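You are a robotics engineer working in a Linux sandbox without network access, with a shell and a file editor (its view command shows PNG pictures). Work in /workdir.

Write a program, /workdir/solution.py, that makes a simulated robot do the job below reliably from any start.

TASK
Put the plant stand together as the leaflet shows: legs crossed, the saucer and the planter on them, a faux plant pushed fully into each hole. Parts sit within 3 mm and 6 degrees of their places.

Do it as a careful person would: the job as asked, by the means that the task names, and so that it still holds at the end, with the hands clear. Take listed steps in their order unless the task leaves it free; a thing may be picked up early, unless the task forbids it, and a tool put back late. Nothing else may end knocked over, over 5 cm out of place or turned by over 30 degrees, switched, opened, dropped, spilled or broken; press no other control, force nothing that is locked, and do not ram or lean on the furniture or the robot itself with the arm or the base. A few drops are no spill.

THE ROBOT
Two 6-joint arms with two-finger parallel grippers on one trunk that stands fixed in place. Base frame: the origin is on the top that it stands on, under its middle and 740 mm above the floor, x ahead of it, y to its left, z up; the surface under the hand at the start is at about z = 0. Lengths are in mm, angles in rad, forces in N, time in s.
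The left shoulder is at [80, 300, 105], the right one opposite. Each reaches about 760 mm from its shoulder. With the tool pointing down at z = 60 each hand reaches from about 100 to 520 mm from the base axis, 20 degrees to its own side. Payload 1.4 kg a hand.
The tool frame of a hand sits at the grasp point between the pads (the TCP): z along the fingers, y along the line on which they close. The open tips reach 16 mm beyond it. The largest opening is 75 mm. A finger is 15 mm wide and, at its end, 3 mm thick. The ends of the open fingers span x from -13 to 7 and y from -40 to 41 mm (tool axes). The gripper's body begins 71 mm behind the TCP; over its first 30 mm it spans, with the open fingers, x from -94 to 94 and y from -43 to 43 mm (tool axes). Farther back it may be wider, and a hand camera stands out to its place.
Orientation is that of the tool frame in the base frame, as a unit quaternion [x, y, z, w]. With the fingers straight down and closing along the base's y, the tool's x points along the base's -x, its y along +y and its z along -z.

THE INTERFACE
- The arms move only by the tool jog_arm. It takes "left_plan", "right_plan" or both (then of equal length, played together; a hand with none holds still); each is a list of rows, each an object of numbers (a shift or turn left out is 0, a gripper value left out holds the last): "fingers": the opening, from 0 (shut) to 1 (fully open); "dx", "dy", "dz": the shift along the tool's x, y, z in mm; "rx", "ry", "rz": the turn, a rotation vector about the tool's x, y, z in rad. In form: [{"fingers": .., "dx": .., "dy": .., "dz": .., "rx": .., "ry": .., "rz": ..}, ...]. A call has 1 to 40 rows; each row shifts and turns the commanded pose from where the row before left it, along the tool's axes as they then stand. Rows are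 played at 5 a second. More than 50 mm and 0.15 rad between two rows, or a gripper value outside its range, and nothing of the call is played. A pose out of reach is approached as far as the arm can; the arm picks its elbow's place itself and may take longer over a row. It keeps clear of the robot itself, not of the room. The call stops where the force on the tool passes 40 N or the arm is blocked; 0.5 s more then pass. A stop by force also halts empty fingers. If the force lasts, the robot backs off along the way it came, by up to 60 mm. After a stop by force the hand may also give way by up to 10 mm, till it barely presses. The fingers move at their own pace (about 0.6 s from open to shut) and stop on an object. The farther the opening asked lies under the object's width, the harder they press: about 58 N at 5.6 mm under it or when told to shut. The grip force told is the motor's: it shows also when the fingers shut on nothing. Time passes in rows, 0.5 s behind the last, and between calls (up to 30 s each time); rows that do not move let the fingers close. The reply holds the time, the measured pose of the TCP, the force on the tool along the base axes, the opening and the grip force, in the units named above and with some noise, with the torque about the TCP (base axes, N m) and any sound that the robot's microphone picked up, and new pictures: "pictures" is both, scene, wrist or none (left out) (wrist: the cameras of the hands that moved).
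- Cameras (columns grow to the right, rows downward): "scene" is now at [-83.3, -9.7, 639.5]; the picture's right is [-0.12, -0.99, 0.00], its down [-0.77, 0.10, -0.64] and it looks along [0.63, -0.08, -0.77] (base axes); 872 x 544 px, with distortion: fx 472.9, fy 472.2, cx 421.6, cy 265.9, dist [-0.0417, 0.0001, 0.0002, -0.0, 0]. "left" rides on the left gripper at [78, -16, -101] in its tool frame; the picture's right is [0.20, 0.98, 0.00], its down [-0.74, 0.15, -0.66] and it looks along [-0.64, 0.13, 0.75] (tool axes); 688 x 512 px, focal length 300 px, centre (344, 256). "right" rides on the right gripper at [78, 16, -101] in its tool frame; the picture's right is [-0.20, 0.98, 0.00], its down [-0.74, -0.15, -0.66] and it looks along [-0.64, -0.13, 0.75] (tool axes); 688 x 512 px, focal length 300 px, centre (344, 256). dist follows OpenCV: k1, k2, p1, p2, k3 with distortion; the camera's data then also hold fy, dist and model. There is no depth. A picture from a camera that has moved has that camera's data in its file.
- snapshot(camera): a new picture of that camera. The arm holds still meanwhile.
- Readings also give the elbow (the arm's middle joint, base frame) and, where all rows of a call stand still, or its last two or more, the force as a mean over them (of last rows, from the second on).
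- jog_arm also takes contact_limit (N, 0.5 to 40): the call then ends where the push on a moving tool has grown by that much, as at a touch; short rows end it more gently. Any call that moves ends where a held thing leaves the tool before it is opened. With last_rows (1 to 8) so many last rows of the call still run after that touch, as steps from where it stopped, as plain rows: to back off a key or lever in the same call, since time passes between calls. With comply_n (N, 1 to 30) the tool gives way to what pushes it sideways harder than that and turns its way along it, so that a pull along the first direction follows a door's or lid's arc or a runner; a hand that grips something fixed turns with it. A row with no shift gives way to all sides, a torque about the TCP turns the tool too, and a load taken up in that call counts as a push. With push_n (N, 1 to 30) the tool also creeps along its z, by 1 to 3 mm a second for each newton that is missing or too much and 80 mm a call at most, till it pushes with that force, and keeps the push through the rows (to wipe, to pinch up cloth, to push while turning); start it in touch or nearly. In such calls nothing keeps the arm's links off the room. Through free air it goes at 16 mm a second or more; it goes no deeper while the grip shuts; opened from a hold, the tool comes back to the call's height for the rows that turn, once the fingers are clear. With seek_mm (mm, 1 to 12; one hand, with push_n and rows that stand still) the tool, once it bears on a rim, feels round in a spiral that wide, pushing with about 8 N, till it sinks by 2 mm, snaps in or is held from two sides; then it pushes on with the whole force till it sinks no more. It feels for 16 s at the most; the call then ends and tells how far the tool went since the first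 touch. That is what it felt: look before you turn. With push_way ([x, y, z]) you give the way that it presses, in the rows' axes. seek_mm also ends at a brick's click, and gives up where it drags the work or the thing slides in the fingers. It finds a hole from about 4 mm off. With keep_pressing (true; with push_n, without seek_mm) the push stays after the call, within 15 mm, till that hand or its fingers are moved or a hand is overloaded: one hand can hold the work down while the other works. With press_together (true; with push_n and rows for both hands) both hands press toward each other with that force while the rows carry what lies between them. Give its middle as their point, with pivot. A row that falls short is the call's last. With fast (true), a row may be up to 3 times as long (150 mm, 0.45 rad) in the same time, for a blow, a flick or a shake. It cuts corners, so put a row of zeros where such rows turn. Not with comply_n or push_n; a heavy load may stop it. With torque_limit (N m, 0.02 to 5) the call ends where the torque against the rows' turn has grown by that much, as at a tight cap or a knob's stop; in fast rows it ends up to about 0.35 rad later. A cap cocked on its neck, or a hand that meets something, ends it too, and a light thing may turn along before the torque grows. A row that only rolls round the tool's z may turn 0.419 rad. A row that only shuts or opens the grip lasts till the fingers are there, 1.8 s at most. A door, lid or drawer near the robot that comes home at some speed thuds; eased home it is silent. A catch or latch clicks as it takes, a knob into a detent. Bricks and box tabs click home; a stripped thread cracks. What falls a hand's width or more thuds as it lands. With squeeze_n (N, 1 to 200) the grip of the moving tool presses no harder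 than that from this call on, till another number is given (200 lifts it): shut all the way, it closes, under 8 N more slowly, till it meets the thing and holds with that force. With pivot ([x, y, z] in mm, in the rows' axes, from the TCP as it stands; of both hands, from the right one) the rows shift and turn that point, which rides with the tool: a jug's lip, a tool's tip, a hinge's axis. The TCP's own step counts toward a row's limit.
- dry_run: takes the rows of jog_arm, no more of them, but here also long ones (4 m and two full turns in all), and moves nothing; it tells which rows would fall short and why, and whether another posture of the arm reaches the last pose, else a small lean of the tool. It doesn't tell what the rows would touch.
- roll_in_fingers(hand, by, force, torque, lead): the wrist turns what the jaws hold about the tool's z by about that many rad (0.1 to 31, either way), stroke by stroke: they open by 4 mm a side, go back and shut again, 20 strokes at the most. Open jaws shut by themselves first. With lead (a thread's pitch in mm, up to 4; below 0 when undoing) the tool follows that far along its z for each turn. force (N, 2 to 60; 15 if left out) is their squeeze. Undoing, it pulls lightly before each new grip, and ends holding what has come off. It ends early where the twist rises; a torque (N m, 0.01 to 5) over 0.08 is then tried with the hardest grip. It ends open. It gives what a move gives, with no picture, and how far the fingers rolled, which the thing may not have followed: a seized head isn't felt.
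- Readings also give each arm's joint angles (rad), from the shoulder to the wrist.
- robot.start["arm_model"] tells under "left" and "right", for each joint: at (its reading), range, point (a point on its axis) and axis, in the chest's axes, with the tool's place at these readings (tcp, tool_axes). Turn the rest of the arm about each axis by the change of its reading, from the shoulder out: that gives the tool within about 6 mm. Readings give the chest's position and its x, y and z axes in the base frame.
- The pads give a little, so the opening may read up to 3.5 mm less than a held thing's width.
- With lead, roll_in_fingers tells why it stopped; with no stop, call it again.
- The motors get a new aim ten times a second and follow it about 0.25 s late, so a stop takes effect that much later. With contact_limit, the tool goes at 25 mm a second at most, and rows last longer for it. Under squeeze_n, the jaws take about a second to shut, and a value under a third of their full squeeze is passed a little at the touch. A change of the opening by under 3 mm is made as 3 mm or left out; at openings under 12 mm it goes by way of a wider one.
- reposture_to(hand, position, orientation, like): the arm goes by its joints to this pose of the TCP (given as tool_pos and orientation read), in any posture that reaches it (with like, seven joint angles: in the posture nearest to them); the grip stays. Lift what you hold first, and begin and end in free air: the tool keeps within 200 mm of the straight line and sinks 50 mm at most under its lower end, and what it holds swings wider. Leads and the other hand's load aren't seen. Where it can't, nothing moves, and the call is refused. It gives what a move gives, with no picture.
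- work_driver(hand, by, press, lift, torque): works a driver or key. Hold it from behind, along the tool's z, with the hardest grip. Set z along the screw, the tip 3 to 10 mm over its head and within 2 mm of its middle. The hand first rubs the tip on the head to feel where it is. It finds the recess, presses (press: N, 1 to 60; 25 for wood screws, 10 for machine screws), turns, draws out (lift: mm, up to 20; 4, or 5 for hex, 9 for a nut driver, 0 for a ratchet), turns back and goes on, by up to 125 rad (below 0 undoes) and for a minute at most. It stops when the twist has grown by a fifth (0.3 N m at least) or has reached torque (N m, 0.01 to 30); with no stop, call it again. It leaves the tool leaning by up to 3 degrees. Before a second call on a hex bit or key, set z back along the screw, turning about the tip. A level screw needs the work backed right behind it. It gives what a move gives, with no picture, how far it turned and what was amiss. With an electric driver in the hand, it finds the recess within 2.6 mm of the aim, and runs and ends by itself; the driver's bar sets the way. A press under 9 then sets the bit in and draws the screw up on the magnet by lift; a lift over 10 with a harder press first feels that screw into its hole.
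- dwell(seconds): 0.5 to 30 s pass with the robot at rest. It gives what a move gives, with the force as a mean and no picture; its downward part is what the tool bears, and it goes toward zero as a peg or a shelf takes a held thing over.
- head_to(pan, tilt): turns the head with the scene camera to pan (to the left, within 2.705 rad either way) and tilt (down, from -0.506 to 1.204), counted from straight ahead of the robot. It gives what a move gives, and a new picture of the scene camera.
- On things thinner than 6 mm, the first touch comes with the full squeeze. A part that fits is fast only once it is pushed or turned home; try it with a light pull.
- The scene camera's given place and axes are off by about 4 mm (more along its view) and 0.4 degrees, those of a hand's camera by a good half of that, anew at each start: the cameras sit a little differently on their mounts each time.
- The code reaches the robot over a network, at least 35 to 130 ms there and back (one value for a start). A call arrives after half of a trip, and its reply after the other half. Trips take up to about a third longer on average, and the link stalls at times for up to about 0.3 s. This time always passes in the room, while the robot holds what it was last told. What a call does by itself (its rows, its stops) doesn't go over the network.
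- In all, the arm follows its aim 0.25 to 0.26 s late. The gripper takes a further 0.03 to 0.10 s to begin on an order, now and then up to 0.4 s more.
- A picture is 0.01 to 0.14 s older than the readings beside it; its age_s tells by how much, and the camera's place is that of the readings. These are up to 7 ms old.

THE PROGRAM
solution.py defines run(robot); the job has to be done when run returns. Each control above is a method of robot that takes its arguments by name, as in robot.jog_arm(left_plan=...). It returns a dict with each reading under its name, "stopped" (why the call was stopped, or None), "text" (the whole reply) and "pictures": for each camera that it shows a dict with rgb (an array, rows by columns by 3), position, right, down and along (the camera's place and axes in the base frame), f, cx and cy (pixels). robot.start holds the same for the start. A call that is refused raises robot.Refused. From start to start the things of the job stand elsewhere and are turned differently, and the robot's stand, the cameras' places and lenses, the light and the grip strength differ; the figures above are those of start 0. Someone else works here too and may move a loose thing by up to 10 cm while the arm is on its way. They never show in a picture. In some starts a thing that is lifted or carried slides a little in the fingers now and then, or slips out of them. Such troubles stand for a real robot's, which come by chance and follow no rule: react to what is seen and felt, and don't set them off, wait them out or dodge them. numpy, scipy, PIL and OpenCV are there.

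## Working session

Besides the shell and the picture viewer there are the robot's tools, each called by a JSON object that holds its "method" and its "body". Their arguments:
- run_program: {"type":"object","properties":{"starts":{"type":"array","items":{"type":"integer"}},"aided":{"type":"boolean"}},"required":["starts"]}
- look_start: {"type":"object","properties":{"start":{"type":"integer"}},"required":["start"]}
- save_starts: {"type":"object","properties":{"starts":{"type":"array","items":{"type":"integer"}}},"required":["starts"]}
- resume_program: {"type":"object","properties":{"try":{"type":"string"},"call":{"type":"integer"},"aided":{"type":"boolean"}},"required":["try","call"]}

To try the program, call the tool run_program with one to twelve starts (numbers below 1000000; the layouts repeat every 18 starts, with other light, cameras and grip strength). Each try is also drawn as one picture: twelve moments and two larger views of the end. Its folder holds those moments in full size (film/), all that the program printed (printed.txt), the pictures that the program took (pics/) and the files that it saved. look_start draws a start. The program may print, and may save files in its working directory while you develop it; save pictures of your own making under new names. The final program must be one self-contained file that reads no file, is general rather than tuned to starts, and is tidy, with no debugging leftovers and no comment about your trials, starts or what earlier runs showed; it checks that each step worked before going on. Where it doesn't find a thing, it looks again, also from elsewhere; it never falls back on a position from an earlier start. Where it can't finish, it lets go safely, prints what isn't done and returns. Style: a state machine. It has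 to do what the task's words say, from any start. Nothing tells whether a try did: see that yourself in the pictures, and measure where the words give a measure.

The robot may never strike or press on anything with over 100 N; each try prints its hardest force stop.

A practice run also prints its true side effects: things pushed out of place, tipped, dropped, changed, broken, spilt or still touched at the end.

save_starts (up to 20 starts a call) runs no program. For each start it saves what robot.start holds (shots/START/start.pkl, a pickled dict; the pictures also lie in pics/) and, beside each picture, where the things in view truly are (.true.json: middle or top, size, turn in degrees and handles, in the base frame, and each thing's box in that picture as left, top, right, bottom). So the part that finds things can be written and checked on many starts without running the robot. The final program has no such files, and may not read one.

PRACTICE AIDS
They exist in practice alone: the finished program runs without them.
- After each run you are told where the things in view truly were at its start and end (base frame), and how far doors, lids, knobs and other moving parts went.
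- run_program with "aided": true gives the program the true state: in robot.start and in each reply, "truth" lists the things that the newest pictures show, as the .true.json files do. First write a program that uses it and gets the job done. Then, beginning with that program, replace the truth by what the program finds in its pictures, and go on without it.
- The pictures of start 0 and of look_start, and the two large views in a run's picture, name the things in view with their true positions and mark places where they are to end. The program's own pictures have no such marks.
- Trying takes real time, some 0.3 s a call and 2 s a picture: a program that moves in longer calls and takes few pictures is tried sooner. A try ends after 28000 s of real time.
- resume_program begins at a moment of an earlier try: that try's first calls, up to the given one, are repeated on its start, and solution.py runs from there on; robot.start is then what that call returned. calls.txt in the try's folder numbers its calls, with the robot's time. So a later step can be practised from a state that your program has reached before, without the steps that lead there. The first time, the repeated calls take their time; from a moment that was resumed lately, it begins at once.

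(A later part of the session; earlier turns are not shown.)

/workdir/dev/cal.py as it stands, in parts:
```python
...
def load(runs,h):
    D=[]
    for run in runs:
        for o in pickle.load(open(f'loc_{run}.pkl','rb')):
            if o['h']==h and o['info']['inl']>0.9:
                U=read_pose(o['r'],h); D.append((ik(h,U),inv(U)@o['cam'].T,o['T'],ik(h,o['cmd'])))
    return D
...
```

```bash
cd /workdir; cat src/b_vision.py src/c_calib.py
```

```text
# ---------------------------------------------------------------- pictures
# The world frame is the board's: its origin is the middle of the board's top, x points away
# from the robot. The grid printed on the board tells where each picture was taken from.

BOARD = np.array([150.0, 300.0])
GRID = 20.0
TABLE = -6.0
STEP = np.array([1e-4] * 3 + [1e-2] * 3)


class View:
    """A picture with its lens and its camera's pose T."""

    def __init__(self, camera, picture):
        self.camera = camera
        self.rgb = np.asarray(picture['rgb'])
        self.size = np.array(self.rgb.shape[1::-1])
        self.T = frame_of(*(picture[k] for k in ('right', 'down', 'along', 'position')))
        self.f = np.array([picture['f'], picture.get('fy', picture['f'])])
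        self.c = np.array([picture['cx'], picture['cy']]) - 0.5
        self.k = np.array(picture.get('dist', np.zeros(5)), float)

    def distortion(self, p):
        x, y, k = p[..., 0], p[..., 1], self.k
        r = np.minimum(x * x + y * y, 4)
        skew = np.stack([2 * k[2] * x * y + k[3] * (r + 2 * x * x),
                         2 * k[3] * x * y + k[2] * (r + 2 * y * y)], -1)
        return (1 + r * (k[0] + r * (k[1] + r * k[4])))[..., None], skew

    def project(self, P, T=None):
        Q = apply(inv(self.T if T is None else T), P)
        p = Q[..., :2] / np.maximum(Q[..., 2:], 1e-3)
        if self.k.any():
            gain, skew = self.distortion(p)
            p = p * gain + skew
        return p * self.f + self.c

    def rays(self, uv):
        """Directions in the camera's axes."""
        p = seen = (uv - self.c) / self.f
        for _ in range(5 if self.k.any() else 0):
            gain, skew = self.distortion(p)
            p = (seen - skew) / gain
        return np.concatenate([p, np.ones_like(p[..., :1])], -1)

    def inside(self, uv, border=3):
        return ((uv > border) & (uv < self.size - 1 - border)).all(-1)

    def pixels(self, stride=1):
        return np.stack(np.meshgrid(*(np.arange(0.0, n, stride) for n in self.size)), -1)

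    def colours(self, blur=1.0):
        """Log red and log blue against green, and log green."""
        L = np.log(cv2.GaussianBlur(self.rgb.astype(np.float32), (0, 0), blur) + 4)
        return np.stack([L[..., 0] - L[..., 1], L[..., 2] - L[..., 1], L[..., 1]], -1)

    def top_view(self, image, xs, ys, z=0.0):
        """The image laid out on a level plane, rows along x; NaN where it doesn't reach."""
        P = np.stack(np.broadcast_arrays(xs[:, None], ys[None], z), -1)
        uv = self.project(P).astype(np.float32)
        out = cv2.remap(image.astype(np.float32), uv, None, cv2.INTER_LINEAR)
        out[~self.inside(uv)] = np.nan
        return out


def on_plane(rays, T, z=0.0):
    d = rays @ T[:3, :3].T
    return T[:3, 3] + d * ((z - T[2, 3]) / np.minimum(d[..., 2], -1e-3))[..., None]


def board_pixels(view, slack):
    """The mask of the pixels that show the blue board."""
    colours = view.colours(1.5)
    blue, light = colours[..., 1] - colours[..., 0], colours[..., 2]
    near = (abs(on_plane(view.rays(view.pixels(4)), view.T)[..., :2]) < BOARD + slack).all(-1)
    near = cv2.resize(near.astype(np.uint8), tuple(view.size), interpolation=cv2.INTER_NEAREST) > 0
    near &= (light > np.percentile(light[::4, ::4], 90) - 1.1) & (colours[..., 1] > -0.22)
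    if near.sum() < 1500:
        return np.zeros_like(near)
    return near & (blue > np.percentile(blue[near], 88) - 0.16)


def grid_points(view, mask):
    """Points on the thin bright lines under a mask, with the lines' normals."""
    mask = cv2.erode(mask.astype(np.uint8), np.ones((7, 7))) > 0
    if mask.sum() < 1000:
        return np.zeros((0, 2)), np.zeros((0, 2))
    grey = np.log(view.rgb.astype(np.float32) @ np.float32([0.4, 0.45, 0.15]) + 8)
    grey = cv2.GaussianBlur(grey, (0, 0), 1.1)
    gx, gy, xx, yy, xy = (cv2.Sobel(grey, cv2.CV_32F, i, j) / (8 if i + j == 1 else 4)
                          for i, j in ((1, 0), (0, 1), (2, 0), (0, 2), (1, 1)))
    weight = np.maximum(-(xx + yy), 0) * mask
    angle = 0.5 * np.arctan2(cv2.GaussianBlur(-2 * xy * weight, (0, 0), 2.5),
                             cv2.GaussianBlur((yy - xx) * weight, (0, 0), 2.5))[mask]
    nx, ny = np.cos(angle), np.sin(angle)
    bend = -(xx[mask] * nx * nx + 2 * xy[mask] * nx * ny + yy[mask] * ny * ny)
    offset = (gx[mask] * nx + gy[mask] * ny) / np.maximum(bend, 1e-6)
    keep = (bend > max(6.3 * np.median(abs(xy[mask])), 0.001)) & (abs(offset) < 0.55)
    normals = np.c_[nx, ny][keep]
    return np.argwhere(mask)[keep, ::-1] + normals * offset[keep, None], normals


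def square_to_grid(rays, planes, T, doubt):
    """A rough pose put right by the directions, the spacing and the phase of the grid lines."""
    x, rows, prior = np.zeros(3), np.arange(len(rays)), (0.5 / doubt[:3])**2
    for scale in (0.15, 0.1, 0.06, 0.04, 0.03, 0.03, 0.02, 0.02):
        N = planes @ (rot(x) @ T[:3, :3]).T
        along = np.argmin(abs(N[:, :2]), 1)
        error, J = N[rows, along], np.cross(N, np.eye(3)[along])
        W = J.T / (1 + (error / scale)**2)**2
        x -= np.linalg.solve(W @ J + np.diag(prior), W @ error + prior * x)
    T = nudge(T, np.r_[x, 0, 0, 0])
    P = on_plane(rays, T)[:, :2] - T[:2, 3]
    weight = np.exp(-(norm(P - np.median(P, 0)) / 130)**2) * (abs(error) < 0.12)
    scales = 1 + np.linspace(-1.5, 1.5, 81) * doubt[5] / T[2, 3]
    waves = np.array([np.exp(2j * np.pi / GRID * np.outer(scales, P[along != a, a]))
                      @ weight[along != a] for a in (0, 1)])
    best = np.argmax(abs(waves).sum(0))
    xy = T[:2, 3] + wrap(-np.angle(waves[:, best]) * GRID / (2 * np.pi) - T[:2, 3], GRID)
    return pose(T[:3, :3], np.r_[xy, T[2, 3] * scales[best]])


def locate_on_grid(view, doubt):
    """The camera's pose, up to whole grid cells, and its information matrix; or None.

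    doubt: how far off the pose that the view came with may be.
    """
    view.board = board_pixels(view, doubt[3])
    uv, normals = grid_points(view, view.board)
    if len(uv) < 200:
        return None
    rays = view.rays(uv)
    planes = unit(np.cross(rays, view.rays(uv + normals[:, ::-1] * [1, -1])))
    T = square_to_grid(rays, planes, view.T, doubt) if doubt[3] > GRID / 4 else view.T
    N = abs(planes @ T[:3, :3].T)[:, :2]
    keep = N.min(1) < 0.15
    uv, normals, rays, across = uv[keep], normals[keep], rays[keep], np.argmax(N[keep], 1)
    if len(uv) < 200:
        return None
    P, rows = on_plane(rays, T), np.arange(len(uv))
    remote, start, prior = norm(P - np.median(P, 0)), T, np.diag(doubt**-2.0)
    for scale, radius in ((4, 70), (3, 100), (2, 150), (1.5, 220), (1, 320), (0.7, 900), (0.6, 900), (0.6, 900)):
        P = on_plane(rays, T)
        P[rows, across] -= wrap(P[rows, across], GRID)
        error, *moved = (((view.project(P, nudge(T, x)) - uv) * normals).sum(1)
                         for x in np.r_[[np.zeros(6)], np.diag(STEP)])
        J = (np.array(moved) - error).T / STEP
        W = J.T / (1 + (error / scale)**2)**2 * (remote < radius) * 2 / scale
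        T = nudge(T, -np.linalg.solve(W @ J + prior, W @ error + prior @ gap(start, T)))
    fitting = abs(error) < 1
    if fitting.mean() < 0.7 or np.bincount(across[fitting], minlength=2).min() < 40:
        return None
    T[:2, 3] = view.T[:2, 3] + wrap(T[:2, 3] - view.T[:2, 3], GRID)
    return T, W @ J + prior


def cell_shift(views):
    """The shift by whole grid cells that best fits the board's outline in these views."""
    xs, ys = np.arange(-228.0, 230, 4), np.arange(-378.0, 380, 4)
    evidence = 0
    for view in views:
        colours = view.colours(1.5)
        tint = colours - np.median(colours[view.board], 0)
        blue = tint[..., 1] - tint[..., 0]
        votes = (3.0 * (abs(blue) < 0.1) - (blue < -0.25)) * (tint[..., 2] > -0.5)
        evidence = evidence + np.nan_to_num(view.top_view(votes, xs, ys))
    shifts = GRID * np.array([(i, j) for i in range(-3, 4) for j in range(-3, 4)])
    scores = [evidence[abs(xs + x) < BOARD[0]][:, abs(ys + y) < BOARD[1]].sum() - np.hypot(x, y)
              for x, y in shifts]
    return shifts[np.argmax(scores)]


def find_board(view):
    """The board's rough pose in the frame that the view is given in."""
    colours, cell, best = view.colours(1.5), 6.0, (-np.inf, None)
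    axis = np.arange(-900, 900, cell)
    blue = view.top_view(colours[..., 1] - colours[..., 0], axis + 350, axis, -TABLE)
    blue = np.nan_to_num(np.clip(blue - np.nanmedian(blue), -0.1, 0.45))
    for angle in np.arange(-88, 90, 2.0):
        M = cv2.getRotationMatrix2D((len(axis) / 2,) * 2, -angle, 1)
        turned = cv2.warpAffine(blue, M, blue.shape)
        inner, outer = (cv2.boxFilter(turned, -1, tuple((2 * (BOARD[::-1] + m) // cell).astype(int) | 1),
                                      normalize=False) for m in (0, 30))
        score = np.where(np.hypot(axis[:, None], axis) < 350, 3 * inner - 2 * outer, -np.inf)
        i, j = np.unravel_index(np.argmax(score), score.shape)
        if score[i, j] > best[0]:
            best = score[i, j], shift(350, 0, -TABLE) @ turn(2, angle * DEG) @ shift(axis[i], axis[j])
    return best[1]


def strongest_edges(image, uv, normals, reach):
    """Where an image falls most steeply along each normal, and by how much per pixel."""
    steps = np.arange(-reach - 1, reach + 1.1, 0.5)
    line = uv[:, None] + steps[:, None] * normals[:, None]
    values = map_coordinates(image, [line[..., 1], line[..., 0]], order=1, mode='nearest')
    fall = values[:, :-2] - values[:, 2:]
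    k = 1 + np.argmax(fall[:, 1:-1] * (1 - 0.5 * (steps[2:-2] / (reach + 1))**2), 1)
    a, b, c = (fall[np.arange(len(k)), k + i] for i in (-1, 0, 1))
    offset = steps[k + 1] + np.clip(0.25 * (a - c) / np.minimum(a - 2 * b + c, -1e-9), -0.5, 0.5)
    return offset, b


def camera_mount(hand):
    s = SIDE[hand]
    return frame_of([0.203 * s, 0.9792, 0], [-0.7388, 0.1532 * s, -0.6563],
                    [-0.6427, 0.1333 * s, 0.7545], [78.2, -16.2 * s, -100.3])


FINGER_OUTLINE = np.array([[-29.93, 37.43, -16], [-5.8, 37.43, 15.39], [6.26, 37.43, 15.01],
                           [6.26, 40.09, 15.01], [6.71, 44.57, -12.28], [6.77, 58.22, -45]])


def fit_mount(hand, views):
    """The pose of a hand's camera on its tool, from the outline of the open fingers."""
    dark = -cv2.GaussianBlur(np.mean([v.rgb.mean(2) for v in views], 0), (0, 0), 0.7)
    pieces = [(a + t * (b - a), b - a) for a, b, n in zip(FINGER_OUTLINE, FINGER_OUTLINE[1:], (14, 4, 2, 14, 14))
              for t in 0.08 + 0.84 * (np.arange(n) + 0.5) / n]
    P, D = (np.r_[np.array(part), np.array(part) * [1, -1, 1]] for part in zip(*pieces))
    side, project = np.sign(P[:, 1:2]), views[0].project
    nominal, x, prior = camera_mount(hand), np.zeros(6), (0.3 / spread(0.2, 2.5))**2
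    for reach in (14, 14, 10, 6, 4, 3, 2, 2):
        uv = project(P, nudge(nominal, x))
        normals = unit(project(P + 0.01 * D, nudge(nominal, x)) - uv)[:, ::-1] * [1, -1] * side
        offset, fall = strongest_edges(dark, uv, normals, reach)
        J = np.array([((project(P, nudge(nominal, x + d)) - uv) * normals).sum(1)
                      for d in np.diag(STEP)]).T / STEP
        dx = np.zeros(6)
        for _ in range(5):
            W = J.T * (fall > 8) / (1 + ((offset - J @ dx) / max(0.4, reach / 5))**2)
            dx = np.linalg.solve(W @ J + np.diag(prior), W @ offset - prior * x)
        x += dx
    return nudge(nominal, x)


# ---------------------------------------------------------------- calibration

class Calibration:
    """Where the tool truly is. Learned from the hand camera's poses on the grid.

    The unknowns are a nudge of each link, the share of a joint's lag behind its command that
    is give in its gear, and how far the joints sag under the arm's weight.
    """

    def __init__(self, hand, base):
        self.root = base @ arm_root(hand)
        self.mount = camera_mount(hand)
        links = np.tile(spread(0.5, 0.3), (7, 1))
        links[0], links[6] = spread(1.5, 7), spread(0.2, 0.7)
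        links[np.arange(6), AXES] = 2.5 * DEG
        self.expected = np.r_[np.zeros(42), 0.33, 0.05, 0.03, 0.04, 0.15, 0.11,
                              np.array([0, 0.8, 0.1, 0.3, 0.3, 0]) * DEG]
        self.prior = np.r_[links.ravel(), [0.05] * 6, [0.005] * 6]**-2.0
        self.samples = []
        self.adopt(self.expected)

    def adopt(self, x):
        self.x, self.give, self.sag = x, x[42:48], x[48:]
        self.links = LINKS @ [nudge(np.eye(4), link) for link in x[:42].reshape(7, 6)]
        self.links[0] = self.root @ self.links[0]

    @staticmethod
    def weight(q):
        """The pull of gravity on each joint, roughly and as a share of its most."""
        upper, fore, hand = np.moveaxis(np.cumsum(q[..., 1:4], -1), -1, 0)
        wrist = -np.sin(hand) * np.cos(q[..., 4])
        elbow = 0.75 * np.cos(fore - 0.24) + 0.25 * wrist
        return np.stack([0 * hand, 0.65 * np.sin(upper) + 0.35 * elbow, elbow, wrist,
                         -np.cos(hand) * np.sin(q[..., 4]), 0 * hand], -1)

    def posture(self, read, sent):
        return read - self.give * (sent - read)

    def frames(self, q):
        return chain(q + self.sag * self.weight(q), self.links)

    def tool(self, q):
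        return self.frames(q)[6]

    def solve(self, T, rounds=4):
        """The postures that put the tool at T."""
        ideal = inv(self.root) @ T
        for _ in range(rounds):
            q = np.clip(inverse_kinematics(ideal), LOW - 0.2, HIGH + 0.2)
            ideal = chain(q)[6] @ inv(self.tool(q)) @ T
        q = inverse_kinematics(ideal)
        missed = norm(self.tool(q)[..., :3, 3] - T[..., :3, 3]) > 1
        return np.where(missed[..., None], np.nan, q)

    def fit(self, wrapped=False):
        """Fit the samples, the newest ones most closely. Wrapped: whole grid cells don't count."""
        read, sent, seen, information = map(np.array, zip(*self.samples))
        age = np.minimum(np.arange(len(read))[::-1], 0 if wrapped else 6)
        floor = np.outer(1.0 if wrapped else 0.25 + age / 8, spread(0.08, 0.5))[..., None]**2 * np.eye(6)
        W = np.linalg.inv(np.linalg.inv(information) + floor)
        for blur in (1e4, 1e4, 100, 10, 1, 1) if wrapped else (1, 1):
            q = self.posture(read, sent)
            frames = self.frames(q)
            camera = frames[6] @ self.mount
            error = np.array([gap(a, b) for a, b in zip(camera, seen)])
            if wrapped:
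                error[:, 3:5] = wrap(error[:, 3:5], GRID)
            J = np.zeros((len(q), 6, 54))
            for i, F in enumerate(frames):
                axes = (F @ turn(AXES[i], -q[:, i]) if i < 6 else F)[:, :3, :3]
                J[:, :3, 6 * i:6 * i + 3] = J[:, 3:, 6 * i + 3:6 * i + 6] = axes
                J[:, 3:, 6 * i:6 * i + 3] = np.cross(axes, camera[:, :3, 3:] - F[:, :3, 3:], axis=1)
            joints = J[..., 6 * np.arange(6) + AXES]
            J[..., 42:48], J[..., 48:] = joints * (read - sent)[:, None], joints * self.weight(q)[:, None]
            V = np.linalg.inv(np.linalg.inv(W) + np.diag([0, 0, 0, blur - 1, blur - 1, 0]))
            misfit = np.einsum('ni,nij,nj->n', error, V, error)
            JV = np.swapaxes(J, 1, 2) @ (V / (1 + misfit / max(30, 3 * np.median(misfit)))[:, None, None])
            self.adopt(self.x + np.linalg.solve((JV @ J).sum(0) + np.diag(self.prior),
                                                (JV @ error[..., None]).sum(0)[:, 0]
                                                - self.prior * (self.x - self.expected)))
        return error
```

```bash
cd /workdir; cat src/d_arm.py src/e_solids.py; cat dev/lib.py dev/t4.py dev/t3.py
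```

```text
# ---------------------------------------------------------------- arms
# Friction gives each joint a dead band. A joint is moved by commanding it past the band's edge
# and is then left with its command in the band's middle. For a small step the command only
# flicks past the edge, as a joint that is dragged breaks loose with a jump.

FRICTION = np.array([0.65, 1.15, 1.1, 1.3, 1.15, 0.85]) * DEG
SUBSETS = (np.arange(1, 64)[:, None] >> np.arange(6)) & 1
OPENING = 75.0


class Trouble(Exception):
    """A step that didn't work out."""


class Arm:
    """One arm: its readings, its command and what is known of its joints' dead bands."""

    def __init__(self, hand, base, reply):
        self.hand = hand
        self.model = Calibration(hand, base)
        self.bias, self.band = np.zeros(6), FRICTION.copy()
        self.sent = None
        self.adrift = True
        self.held = None
        self.take(reply)

    def take(self, reply):
        value = lambda key: reply[f'{self.hand}_{key}']
        T = from_quaternion(value('orientation'), value('tool_pos'))
        self.read = inverse_kinematics(inv(arm_root(self.hand)) @ T)
        self.width, self.force = value('width'), np.array(value('contact_force'))
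        if self.sent is None:
            self.sent = self.read.copy()

    @property
    def q(self):
        return self.model.posture(self.read, self.sent)

    @property
    def T(self):
        return self.model.tool(self.q)

    def jacobian(self, point):
        frames = self.model.frames(self.q)
        axes = np.array([F[:3, axis] for F, axis in zip(frames, AXES)])
        return np.c_[axes, np.cross(axes, [apply(frames[6], point) - F[:3, 3] for F in frames[:6]])].T

    def drag(self, path, pace):
        """Commands that drag the joints along a path of postures, and the way each goes last."""
        commands, way, last = [self.sent], np.zeros(6), self.q
        for q in path:
            way = np.where(abs(q - last) > 0.15 * DEG, np.sign(q - last), way)
            lead = self.bias + 0.85 * way * self.band
            commands += [last + lead, q + lead] if norm(q - last) > 0.1 else [q + lead]
            last = q
        return rows_through([*commands, commands[-1], commands[-1], last + self.bias], pace), way

    def best_step(self, goal, point, allowed):
        """The joint step toward a goal that does best, given that each moved joint scatters."""
        local = pose(None, point)
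        J, error = self.jacobian(point) / allowed[:, None], gap(self.T @ local, goal @ local) / allowed
        K = J * SUBSETS[:, None]
        KT = np.swapaxes(K, 1, 2)
        steps = np.linalg.solve(KT @ K + np.eye(6) / (3 * DEG)**2, KT @ error[:, None])[..., 0]
        scatter = np.minimum(0.06 * DEG + 0.25 * abs(steps), 0.2 * DEG) * SUBSETS
        return steps[np.argmin(norm(error - steps @ J.T)**2 + scatter**2 @ norm(J.T)**2)]

    def flick(self, step):
        """Commands that move the joints by a small step, and the share of it that each passes on."""
        small = abs(step) < 0.35 * DEG
        share = np.where(small, 0.35, 0.85)
        middle = self.q + self.bias + step
        peak = self.q + self.bias + np.sign(step) * self.band + step / share
        rows = [peak, middle] if small.all() else [peak] + [np.where(small, middle, peak)] * 2 + [middle]
        return rows_through([self.sent, *rows], 45), share

    def learn(self, way, shortfall):
        """Shift the dead bands' edges by what the joints fell short in the way they went."""
        shortfall = np.clip(shortfall, -0.6 * DEG, 0.6 * DEG) * abs(way)
        self.bias = np.clip(self.bias + 0.25 * way * shortfall, -3 * DEG, 3 * DEG)
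        self.band = np.clip(self.band + 0.3 * shortfall, 0.5 * FRICTION, 2 * FRICTION)


def rows_through(commands, pace):
    """Joint commands filled in, so that the tool goes about pace mm a row at the most."""
    commands, rows = np.clip(commands, LOW, HIGH), []
    for a, b in zip(commands, commands[1:]):
        T = chain(np.linspace(a, b, 9))[6]
        moves = np.array([gap(A, B) for A, B in zip(T, T[1:])])
        count = 8 * max(norm(moves[:, 3:]).max(), 320 * norm(moves[:, :3]).max()) / pace
        rows += list(np.linspace(a, b, int(count) + 2)[1:])
    return rows


class Rig:
    """Both arms and the three cameras, in the board's frame."""

    def __init__(self, robot, base, reply):
        self.robot, self.base, self.reply = robot, base, reply
        self.arms = [Arm(hand, base, reply) for hand in SIDE]

    def take(self, reply):
        self.reply = reply
        for arm in self.arms:
            arm.take(reply)

    def play(self, commands, rest=0, first=(), **options):
        """Send each arm of a dict its list of joint commands."""
        plans = {}
        for arm, rows in commands.items():
            T = chain(np.array([arm.sent, *rows]))[6]
            plans[arm] = [dict(zip(('rx', 'ry', 'rz', 'dx', 'dy', 'dz'), gap(np.eye(4), D).tolist()))
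                          for D in inv(T[:-1]) @ T[1:]]
        length = max(map(len, plans.values())) + rest
        for arm, plan in plans.items():
            plan += [{} for _ in range(length - len(plan))]
            plan[0].update(first)
            arm.sent = [arm.sent, *commands[arm]][-1]
        for k in range(0, length, 40):
            rows = {f'{arm.hand}_plan': plan[k:k + 40] for arm, plan in plans.items()}
            self.take(self.robot.jog_arm(**rows, **options))
            if self.reply['stopped'] or 'out of reach' in self.reply['text']:
                for arm in plans:
                    arm.sent, arm.adrift = arm.read.copy(), True
                raise Trouble(f'the arm was stopped: {self.reply["stopped"] or "out of reach"}')

    def anchor(self, arm):
        """Give the arm its own pose as an absolute command, so that the command is known."""
        arm.sent = np.clip(arm.read, LOW + 0.01, HIGH - 0.01)
        T = arm_root(arm.hand) @ chain(arm.sent)[6]
        v = rotvec(T[:3, :3])
        quaternion = np.r_[unit(v) * np.sin(norm(v) / 2), np.cos(norm(v) / 2)]
        self.take(self.robot.reposture_to(hand=arm.hand, position=T[:3, 3].tolist(),
                                          orientation=quaternion.tolist()))
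        arm.adrift = False

    def follow(self, paths, pace=35):
        """Move each arm of a dict along its path of postures."""
        drags = {arm: arm.drag(path, pace) for arm, path in paths.items()}
        self.play({arm: rows for arm, (rows, _) in drags.items()})
        for arm, (_, way) in drags.items():
            arm.learn(way, (paths[arm][-1] - arm.q) * way)

    def step(self, arm, goal, point, allowed, free=True):
        """One small step of a point of the tool toward where goal puts it."""
        before, step = arm.q, arm.best_step(goal, point, allowed)
        rows, share = arm.flick(step)
        self.play({arm: rows})
        if free:
            arm.learn(np.sign(step), (step - (arm.q - before)) * np.sign(step) / share)

    def settle(self, arm, goal, point=np.zeros(3), allowed=spread(1, 1), tries=8):
        """Step till a point of the tool is as near its goal as allowed. Returns the error."""
        local = pose(None, point)
        for left in range(tries, -1, -1):
            error = gap(arm.T @ local, goal @ local)
            if not left or max(norm((error / allowed).reshape(2, 3))) < 1:
                return error
            self.step(arm, goal, point, allowed)

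    def grip(self, arm, width, force=200):
        self.play({arm: []}, 6, {'fingers': float(np.clip(width / OPENING, 0, 1))}, squeeze_n=force)


# ---------------------------------------------------------------- solids

class Hull:
    """A convex solid, given by its corners."""

    def __init__(self, corners):
        self.corners = np.array(corners, float)
        hull = ConvexHull(self.corners)
        self.planes, self.faces = np.unique(hull.equations.round(5), axis=0), hull.simplices

    def distance(self, P):
        return (P @ self.planes[:, :3].T + self.planes[:, 3]).max(-1)

    def blocks(self, eye, P):
        a, b = (Q @ self.planes[:, :3].T + self.planes[:, 3] for Q in (eye, P))
        t = a / np.where(a == b, 1e-9, a - b)
        return np.where(a >= b, t, 0).max(-1).clip(0) < np.where(a < b, t, 1).min(-1).clip(None, 1)

    def skin(self, pitch):
        """Points on the surface, about pitch apart."""
        edges, faces = [self.corners], []
        for triangle in self.corners[self.faces]:
            n = int(2 * np.ptp(triangle, axis=0).max() / pitch) + 2
            share = np.array([(i, j, n - i - j) for i in range(n + 1) for j in range(n + 1 - i)]) / n
            edges.append(share[share.min(1) == 0] @ triangle)
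            faces.append(share @ triangle)
        P = np.concatenate(edges + faces)
        return P[np.unique(np.floor(P / pitch), axis=0, return_index=True)[1]]


def box(x, y, z):
    return Hull(list(product(x, y, z)))


class Ring:
    """An upright tube about the z axis, or with no bore a cylinder."""

    def __init__(self, bore, radius, bottom, top):
        self.bore, self.radius, self.bottom, self.top = bore, radius, bottom, top

    def distance(self, P):
        r, z = norm(P[..., :2]), P[..., 2]
        across = np.maximum(r - self.radius, self.bore - r if self.bore else -np.inf)
        along = np.maximum(self.bottom - z, z - self.top)
        return np.hypot(across.clip(0), along.clip(0)) + np.maximum(across, along).clip(None, 0)

    def blocks(self, eye, P):
        d = P - eye + 1e-9
        a, b = (d[:, :2]**2).sum(1), d[:, :2] @ eye[:2]
        root = np.sqrt(np.maximum(b * b - a * (eye[:2] @ eye[:2] - self.radius**2), 0))
        low, high = np.sort([(z - eye[2]) / d[:, 2] for z in (self.bottom, self.top)], 0)
        enter, leave = np.maximum((-b - root) / a, low).clip(0), np.minimum((root - b) / a, high).clip(None, 1)
        widest = np.maximum(*(norm(eye[:2] + t[:, None] * d[:, :2]) for t in (enter, leave)))
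        return (enter < leave) & (widest > self.bore)

    def skin(self, pitch):
        P = []
        for r in np.linspace(self.radius, self.bore, int((self.radius - self.bore) / pitch) + 1):
            a = np.linspace(0, 2 * np.pi, int(2 * np.pi * r / pitch) + 4, endpoint=False)
            levels = int((self.top - self.bottom) / pitch) * (r == self.radius) + 2
            P += [np.c_[r * np.cos(a), r * np.sin(a), 0 * a + z] for z in np.linspace(self.bottom, self.top, levels)]
        return np.concatenate(P)


def distance(bodies, P):
    """The distance of points from the nearest of some (solid, pose) pairs."""
    return np.min([solid.distance(apply(inv(T), P)) for solid, T in bodies], 0)


def hidden(bodies, eye, P, slack=1.5):
    """Which points some (solid, pose) pairs hide from the eye."""
    P, out = P + slack * unit(eye - P), np.zeros(len(P), bool)
    for solid, T in bodies:
        out |= solid.blocks(apply(inv(T), eye), apply(inv(T), P))
    return out


# A finger by its sections: z, its back edge's x and its thickness.
FINGER_SECTIONS = ((15.4, -6, 2.8), (-14, -29, 7.2), (-36, -56, 17), (-58, -94, 25))
FINGER = {side: [Hull([(x, side * y, z) for z, back, thick in pair for x in (back, 6.6) for y in (0, thick)])
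                 for pair in zip(FINGER_SECTIONS, FINGER_SECTIONS[1:])] for side in (1, -1)}
PALM = [(box((-94, 6), (-43, 43), (-88, -58)), shift()), (Ring(0, 30, -150, -88), shift(-44)),
        (box((-96, -66), (-25, 25), (-110, -88)), shift()), (box((-16, 70), (-9, 9), (-128, -108)), shift())]
CAMERA_CASE = box((-18, 18), (-18, 18), (-30, 2))
# The links, each with its frame's number.
LIMBS = [(0, Ring(0, 48, -105, 45)), (1, box((-32, 32), (-34, 34), (0, 190))),
         (1, box((-42, 42), (-48, 48), (190, 306))), (2, box((-30, 280), (-32, 32), (25, 95))),
         (3, box((-35, 35), (-42, 42), (-105, 35)))]
LIMB_SKINS = [(i, solid.skin(25)) for i, solid in LIMBS[2:]]


def hand_bodies(hand, width):
    fingers = [(piece, shift(y=side * width / 2)) for side in FINGER for piece in FINGER[side]]
    return fingers + PALM + [(CAMERA_CASE, camera_mount(hand))]


@lru_cache(maxsize=None)
def solid_skin(solid, pitch):
    return solid.skin(pitch)


def hand_skin(hand, width):
    tips = [FINGER[side][0] for side in FINGER]
    return np.concatenate([apply(T, solid_skin(solid, 5 if solid in tips else 12))
                           for solid, T in hand_bodies(hand, width)])


def arm_bodies(arm, q=None, width=None):
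    frames = arm.model.frames(arm.q if q is None else q)
    return ([(solid, frames[i]) for i, solid in LIMBS]
            + [(solid, frames[6] @ T) for solid, T in hand_bodies(arm.hand, arm.width if width is None else width)])


import glob,pickle,sys,time,json,os
for f in sorted(glob.glob('/workdir/src/[a-x]_*.py')): exec(compile(open(f).read(),f,'exec'))
np.set_printoptions(precision=2,suppress=True,linewidth=170)
def save(a,n='a'): cv2.imwrite(f'/workdir/pics/{n}.png',np.ascontiguousarray(a[...,::-1]) if a.ndim==3 else a)
def truth(n):
    D={}
    for f in sorted(glob.glob(f'/workdir/shots/{n}/pics/*.true.json')):
        for t in json.load(open(f))['things']: D[(t['name'],tuple(t['centre']))]=t
    return list(D.values())
from lib import *
L=pickle.load(open('../runs/008_start7/log.pkl','rb'))
base=shift(-368,97,-6); ims=[]
for i in (-8,-6,-4):
    r=L[i]['r']; arms=[Arm(h,base,r) for h in SIDE]
    for h in (('left','scene') if i!=-6 else ('left','right')):
        v=View(h,r['pictures'][h]); v.T=base@v.T
        if h!='scene':
            a=arms[h=='right']
        im=v.rgb.copy(); uv=v.pixels(2).reshape(-1,2); P=apply(v.T,v.rays(uv)*700)
        m=hidden([b for a in arms for b in arm_bodies(a) if not (a.hand==h and b[0] is CAMERA_CASE)],v.T[:3,3],P).reshape(v.size[::-1]//2)
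        m=cv2.resize(m.astype(np.uint8),tuple(v.size)); im[m!=cv2.erode(m,np.ones((3,3)))]=(255,0,0)
        ims.append(cv2.resize(im if h=='scene' else im[::-1,::-1],(600,420)))
save(np.vstack([np.hstack(ims[0::2]),np.hstack(ims[1::2])])); print(len(hand_skin('left',50)),[len(s) for i,s in LIMB_SKINS])
from lib import *
from_log=lambda run:pickle.load(open(f'../runs/{run}/log.pkl','rb'))
base=shift(-368,-3,-6)
def readq(r,h): return inverse_kinematics(inv(arm_root(h))@from_quaternion(r[h+'_orientation'],r[h+'_tool_pos']))
for runs in (['005_start11','006_start11','009_start11'],['005_start29']):
  for h in SIDE:
    C=Calibration(h,base@shift(4,-5,2)@turn(2,.005)); V=[]; rest=[]; fails=0
    for run in runs:
        for l in from_log(run):
            if h not in l['r']['pictures']: continue
            v=View(h,l['r']['pictures'][h]); read=readq(l['r'],h); cmd=l['cmd'][h] if isinstance(l['cmd'],dict) else l['cmd']
            rest.append((v,read,inverse_kinematics(inv(arm_root(h))@cmd),run))
    C.mount=fit_mount(h,[r[0] for r in rest[:8]]); print(h,'mount',gap(camera_mount(h),C.mount)/spread(1,1))
    for v,read,sent,run in rest[:8]:
        v.T=C.tool(C.posture(read,sent))@C.mount; o=locate_on_grid(v,spread(5,20))
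        if o is None: fails+=1; continue
        C.samples.append((read,sent,*o)); V.append(v)
    t=time.time(); e=C.fit(True)
    for v,(read,sent,T,I) in zip(V,C.samples):
        P=C.tool(C.posture(read,sent))@C.mount; T[:2,3]=P[:2,3]+wrap(T[:2,3]-P[:2,3],GRID); v.T=T
    c=cell_shift(V); print('cell',c,'fails',fails,'rms',(e/spread(1,1)).std(0),time.time()-t)
    for v in V: v.T[:2,3]+=c
    x=C.x.copy(); x[3:5]+=c; C.adopt(x); C.fit()
    E=[]
    for v,read,sent,run in rest[8:]:
        U=C.tool(C.posture(read,sent)); v.T=U@C.mount; o=locate_on_grid(v,spread(1,4))
        if o is None: print('fail',run); continue
        E.append((run,gap(U,o[0]@inv(C.mount))/spread(1,1))); C.samples.append((read,sent,*o)); C.fit()
    for run in runs:
        e=np.array([x for r,x in E if r==run]); print('  ',run,len(e),'pred rms',np.sqrt((e**2).mean(0)),'max',abs(e).max(0))
    print('   give',C.give,'sag',C.sag/DEG,'off',C.x[6*np.arange(6)+AXES]/DEG,'base',C.x[:6]/spread(1,1))
```

```bash
cd /workdir/dev; python -c "
import pickle
L=pickle.load(open('../runs/008_start7/log.pkl','rb'))
for i,l in enumerate(L): print(i,list(l.keys()),list(l['r']['pictures'].keys()),l['r'].get('left_tool_pos'),l['r'].get('right_tool_pos'))
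"; cat e8.py | head -60; ls ../shots/11 ../shots/11/pics; cat ../shots/11/pics/*scene*.true.json | head -c 3000; ls ../runs/016_start11
```

```text
0 ['h', 'cmd', 'r'] [] [405.5, 291.2, 139.6] [400.7, -292.3, 122.7]
1 ['h', 'cmd', 'r'] [] [396.9, 292.3, 218.1] [400.7, -292.3, 122.7]
2 ['h', 'cmd', 'r'] [] [399.4, 292.1, 218.5] [405.2, -290.9, 138.5]
3 ['h', 'cmd', 'r'] [] [399.3, 292.0, 218.4] [396.9, -293.1, 215.8]
4 ['h', 'cmd', 'r'] [] [171.5, 92.9, 117.0] [399.1, -293.2, 216.3]
5 ['h', 'cmd', 'r'] [] [166.3, 101.4, 77.4] [399.0, -293.0, 216.2]
6 ['h', 'cmd', 'r'] [] [167.1, 99.3, 76.4] [339.6, -379.6, 127.3]
7 ['h', 'cmd', 'r'] [] [167.1, 99.4, 76.3] [327.2, -377.1, 104.7]
8 ['h', 'r'] ['right', 'left'] [167.0, 99.5, 76.2] [328.6, -377.4, 104.3]
9 ['h', 'r'] ['right', 'left'] [167.7, 100.0, 75.5] [328.9, -377.5, 104.0]
10 ['h', 'r'] ['right', 'left'] [167.8, 100.3, 75.4] [328.5, -377.5, 103.8]
11 ['h', 'r'] ['right', 'left'] [167.5, 100.3, 75.2] [328.4, -377.6, 103.5]
12 ['h', 'r'] ['right', 'left'] [167.4, 100.4, 75.1] [328.3, -377.7, 103.4]
13 ['h', 'r'] ['right', 'left'] [167.1, 100.4, 74.8] [328.3, -378.0, 103.0]
14 ['h', 'r'] ['right', 'left'] [167.0, 100.5, 74.6] [328.1, -378.1, 102.8]
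15 ['h', 'r'] ['right', 'left'] [167.0, 100.7, 74.6] [328.0, -378.2, 102.6]
16 ['h', 'cmd', 'r'] [] [170.5, 97.7, 140.4] [327.9, -378.3, 102.5]
17 ['h', 'cmd', 'r'] [] [250.0, 252.0, 243.5] [327.7, -378.4, 102.5]
18 ['h', 'cmd', 'r'] [] [249.9, 252.1, 244.0] [323.1, -377.5, 190.9]
19 ['h', 'cmd', 'r'] [] [337.3, 95.0, 324.7] [323.6, -377.5, 191.9]
20 ['h', 'cmd', 'r'] [] [337.1, 94.1, 326.1] [321.5, -106.4, 196.2]
21 ['h', 'r'] ['scene', 'right', 'left'] [337.2, 94.1, 326.3] [322.4, -106.2, 196.8]
22 ['h', 'r'] ['left'] None None
23 ['h', 'cmd', 'r'] [] [337.2, 94.0, 326.4] [322.4, -106.1, 196.9]
24 ['h', 'r'] ['scene', 'right', 'left'] [337.2, 93.9, 326.6] [322.8, -106.2, 197.1]
25 ['h', 'r'] ['left'] None None
26 ['h', 'cmd', 'r'] [] [337.5, 93.7, 327.3] [328.8, -59.1, 222.8]
27 ['h', 'r'] ['scene', 'right', 'left'] [337.6, 93.6, 327.4] [329.3, -58.9, 224.0]
28 ['h', 'r'] ['left'] None None
29 ['h', 'cmd', 'r'] [] [337.6, 93.6, 327.5] [329.3, -59.0, 224.0]
30 ['h', 'r'] ['scene', 'right', 'left'] [337.6, 93.6, 327.6] [329.3, -59.2, 223.9]
31 ['h', 'r'] ['left'] None None
import pickle,time
def run(robot):
    base=shift(-368,-3,-6); rig=Rig(robot,base,robot.start); L,R=rig.arms
    rig.follow({a:[a.model.solve(base@tool_pose([400,292*SIDE[a.hand],z],0,l)) for z,l in ((140,0),(180,.25),(220,.45))] for a in rig.arms})
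    for a in rig.arms: rig.anchor(a)
    rig.follow({L:[L.model.solve(base@tool_pose([330,170,220],-.5,.6))],R:[R.model.solve(base@tool_pose([420,-130,220],.5,.7))]})
    q0={a:a.read.copy() for a in rig.arms}; log=[]
    def note(tag): log.append((tag,[(a.sent-q0[a],a.read-q0[a],np.array(rig.reply[a.hand+'_joint angles'])) for a in rig.arms],rig.reply))
    def do(tag,offs,rest=0):
        rig.play({a:[q0[a]+o for o in offs] for a in rig.arms},rest=rest); note(tag)
    def rep(tag,o):
        for a in rig.arms:
            a.read=q0[a]+o; rig.anchor(a)
        note(tag)
    one=np.ones(6)*DEG*[1,1,-1,1,1,1]
    do('-',[-one,-2*one,-3*one],2); do('A',[-2*one,-one,0*one],2)
    for k in range(12): do('A',[],1)
    for k in range(12): do('A',[(k%2)*0.002*one])
    for k in range(4): do('A',[(i%2)*0.002*one for i in range(10)])
    for k in range(8):
        do('-',[.7*one,-.5*one,-1.7*one,-3*one],0); rep('B',one)
    for k in range(20): rep('C',one*(1+.08*k))
    for k in range(6):
        do('-',[1.5*one,.7*one,-.5*one,-1.7*one,-3*one],0); do('D',[one*t for t in np.linspace(-3,1,16)])
    pickle.dump(log,open('log.pkl','wb'))
../shots/11:
pics
start.pkl

../shots/11/pics:
000_left.json
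000_left.png
000_left.true.json
000_right.json
000_right.png
000_right.true.json
000_scene.json
000_scene.png
000_scene.true.json
{"time_s": 0.0, "things": [{"name": "crossing leg frame", "centre": [428.0, -197.0, 69.0], "size": [155.0, 16.0, 125.0], "yaw": 0.0, "tilt": 0, "foot_top_z": [6.0, 131.0], "box": [457, 165, 489, 265]}, {"name": "gilt saucer", "centre": [248.0, 176.0, 14.0], "size": [120.0, 120.0, 16.0], "yaw": 81.0, "tilt": 0, "foot_top_z": [6.0, 22.0], "box": [248, 308, 320, 374]}, {"name": "white planter", "centre": [448.0, 218.0, 47.0], "size": [110.0, 110.0, 82.0], "yaw": -90.0, "tilt": 0, "foot_top_z": [6.0, 88.0], "box": [228, 209, 293, 277]}, {"name": "faux cactus", "centre": [472.0, -14.0, 21.0], "size": [29.0, 29.0, 98.0], "yaw": 23.0, "tilt": 90, "foot_top_z": [6.0, 35.0], "box": [357, 214, 401, 238]}, {"name": "faux succulent", "centre": [123.0, -174.0, 29.0], "size": [43.0, 43.0, 57.0], "yaw": 106.0, "tilt": 0, "foot_top_z": [0.0, 57.0], "box": [489, 355, 515, 381]}, {"name": "faux succulent", "centre": [243.0, -381.0, 29.0], "size": [43.0, 43.0, 57.0], "yaw": 49.0, "tilt": 0, "foot_top_z": [0.0, 57.0], "box": [581, 276, 590, 298]}, {"name": "plant stand leaflet", "centre": [644.0, 209.0, 133.0], "size": [420.0, 193.0, 265.0], "yaw": -92.0, "tilt": 0, "foot_top_z": [0.0, 265.0], "box": [126, 62, 369, 233]}, {"name": "notched leg frame", "centre": [368.0, 3.0, 69.0], "size": [155.0, 16.0, 125.0], "yaw": -90.0, "tilt": 0, "foot_top_z": [6.0, 131.0], "box": [324, 222, 416, 282]}, {"name": "planter project board", "centre": [368.0, 3.0, 15.0], "size": [600.0, 300.0, 30.0], "yaw": -90.0, "tilt": 0, "foot_top_z": [0.0, 30.0], "box": [210, 201, 548, 371]}]}calls.txt
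film
film.png
pics
printed.txt
solution.py
```

View /workdir/start0/pics/000_scene.png

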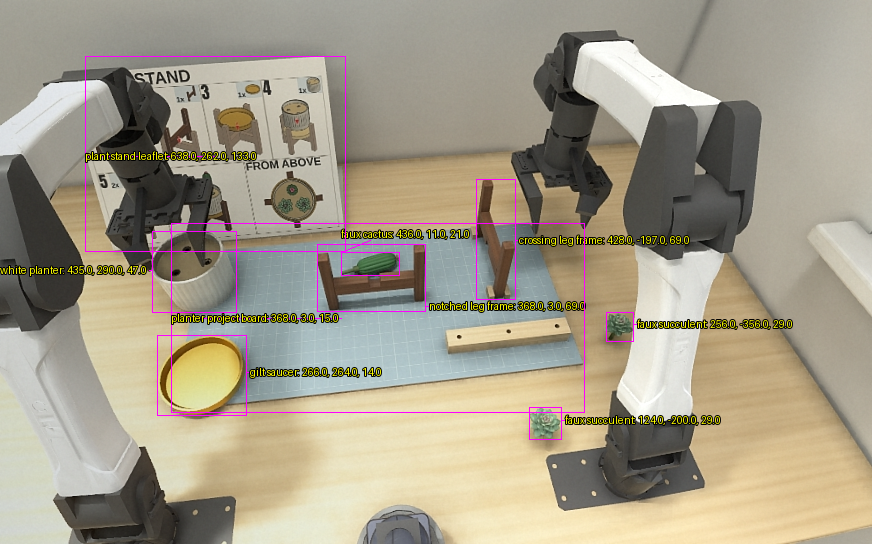

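```bash
cd /workdir/dev; sed -i 's/for i in (-8,-6,-4):/for i in (21,27,30):/; s/i!=-6/i!=27/' t4.py; rm -f ../pics/a.png; python t4.py
```

```text
872 [80, 174, 92]
```

View /workdir/pics/a.png

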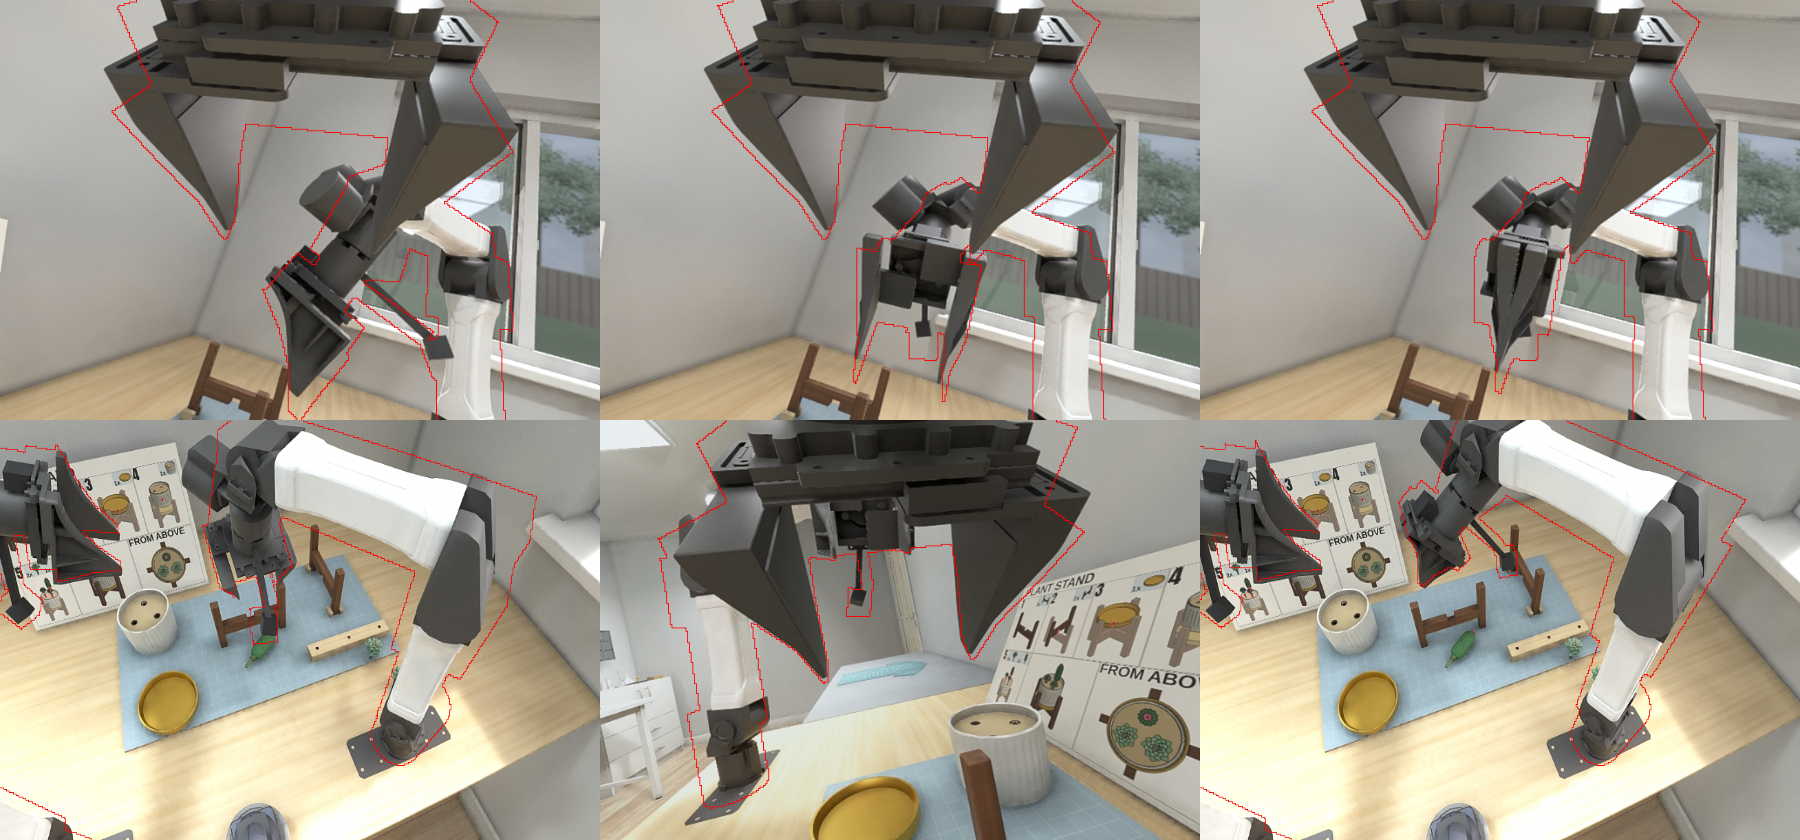

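```bash
cd /workdir; ls runs/006_start11/pics | head -50; ls runs/009_start11/pics | head -50; cat dev/sheet.py; cd dev; rm -f ../pics/a.png; python sheet.py 5 360 ../runs/006_start11/pics/*right.png ../runs/009_start11/pics/*right.png
```

```text
000_left.json
000_left.png
000_right.json
000_right.png
000_scene.json
000_scene.png
010_right.json
010_right.png
016_right.json
016_right.png
022_right.json
022_right.png
029_right.json
029_right.png
036_right.json
036_right.png
042_right.json
042_right.png
048_right.json
048_right.png
057_left.json
057_left.png
063_left.json
063_left.png
070_left.json
070_left.png
076_left.json
076_left.png
082_left.json
082_left.png
088_left.json
088_left.png
000_left.json
000_left.png
000_right.json
000_right.png
000_scene.json
000_scene.png
008_left.json
008_left.png
008_right.json
008_right.png
009_left.json
009_left.png
009_right.json
009_right.png
011_left.json
011_left.png
011_right.json
011_right.png
012_left.json
012_left.png
012_right.json
012_right.png
013_left.json
013_left.png
013_right.json
013_right.png
014_left.json
014_left.png
014_right.json
014_right.png
016_left.json
016_left.png
016_right.json
016_right.png
017_left.json
017_left.png
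017_right.json
017_right.png
018_left.json
018_left.png
018_right.json
018_right.png
019_left.json
019_left.png
019_right.json
019_right.png
021_left.json
021_left.png
021_right.json
021_right.png
import sys,glob
from PIL import Image,ImageDraw
def sheet(files,out,cols=4,w=430,rot=True):
    ims=[]
    for f in files:
        im=Image.open(f).convert('RGB')
        if rot and 'scene' not in f and 'film' not in f: im=im.rotate(180)
        im=im.resize((w,int(w*im.size[1]/im.size[0])),Image.LANCZOS)
        ImageDraw.Draw(im).text((3,3),f.split('/')[-1],fill=(255,0,0)); ims.append(im)
    h=max(i.size[1] for i in ims)
    M=Image.new('RGB',(w*cols,h*((len(ims)+cols-1)//cols)))
    for i,im in enumerate(ims): M.paste(im,((i%cols)*w,(i//cols)*h))
    M.save(out)
if __name__=='__main__':
    sheet(sys.argv[3:],'/workdir/pics/a.png',int(sys.argv[1]),int(sys.argv[2]))
```

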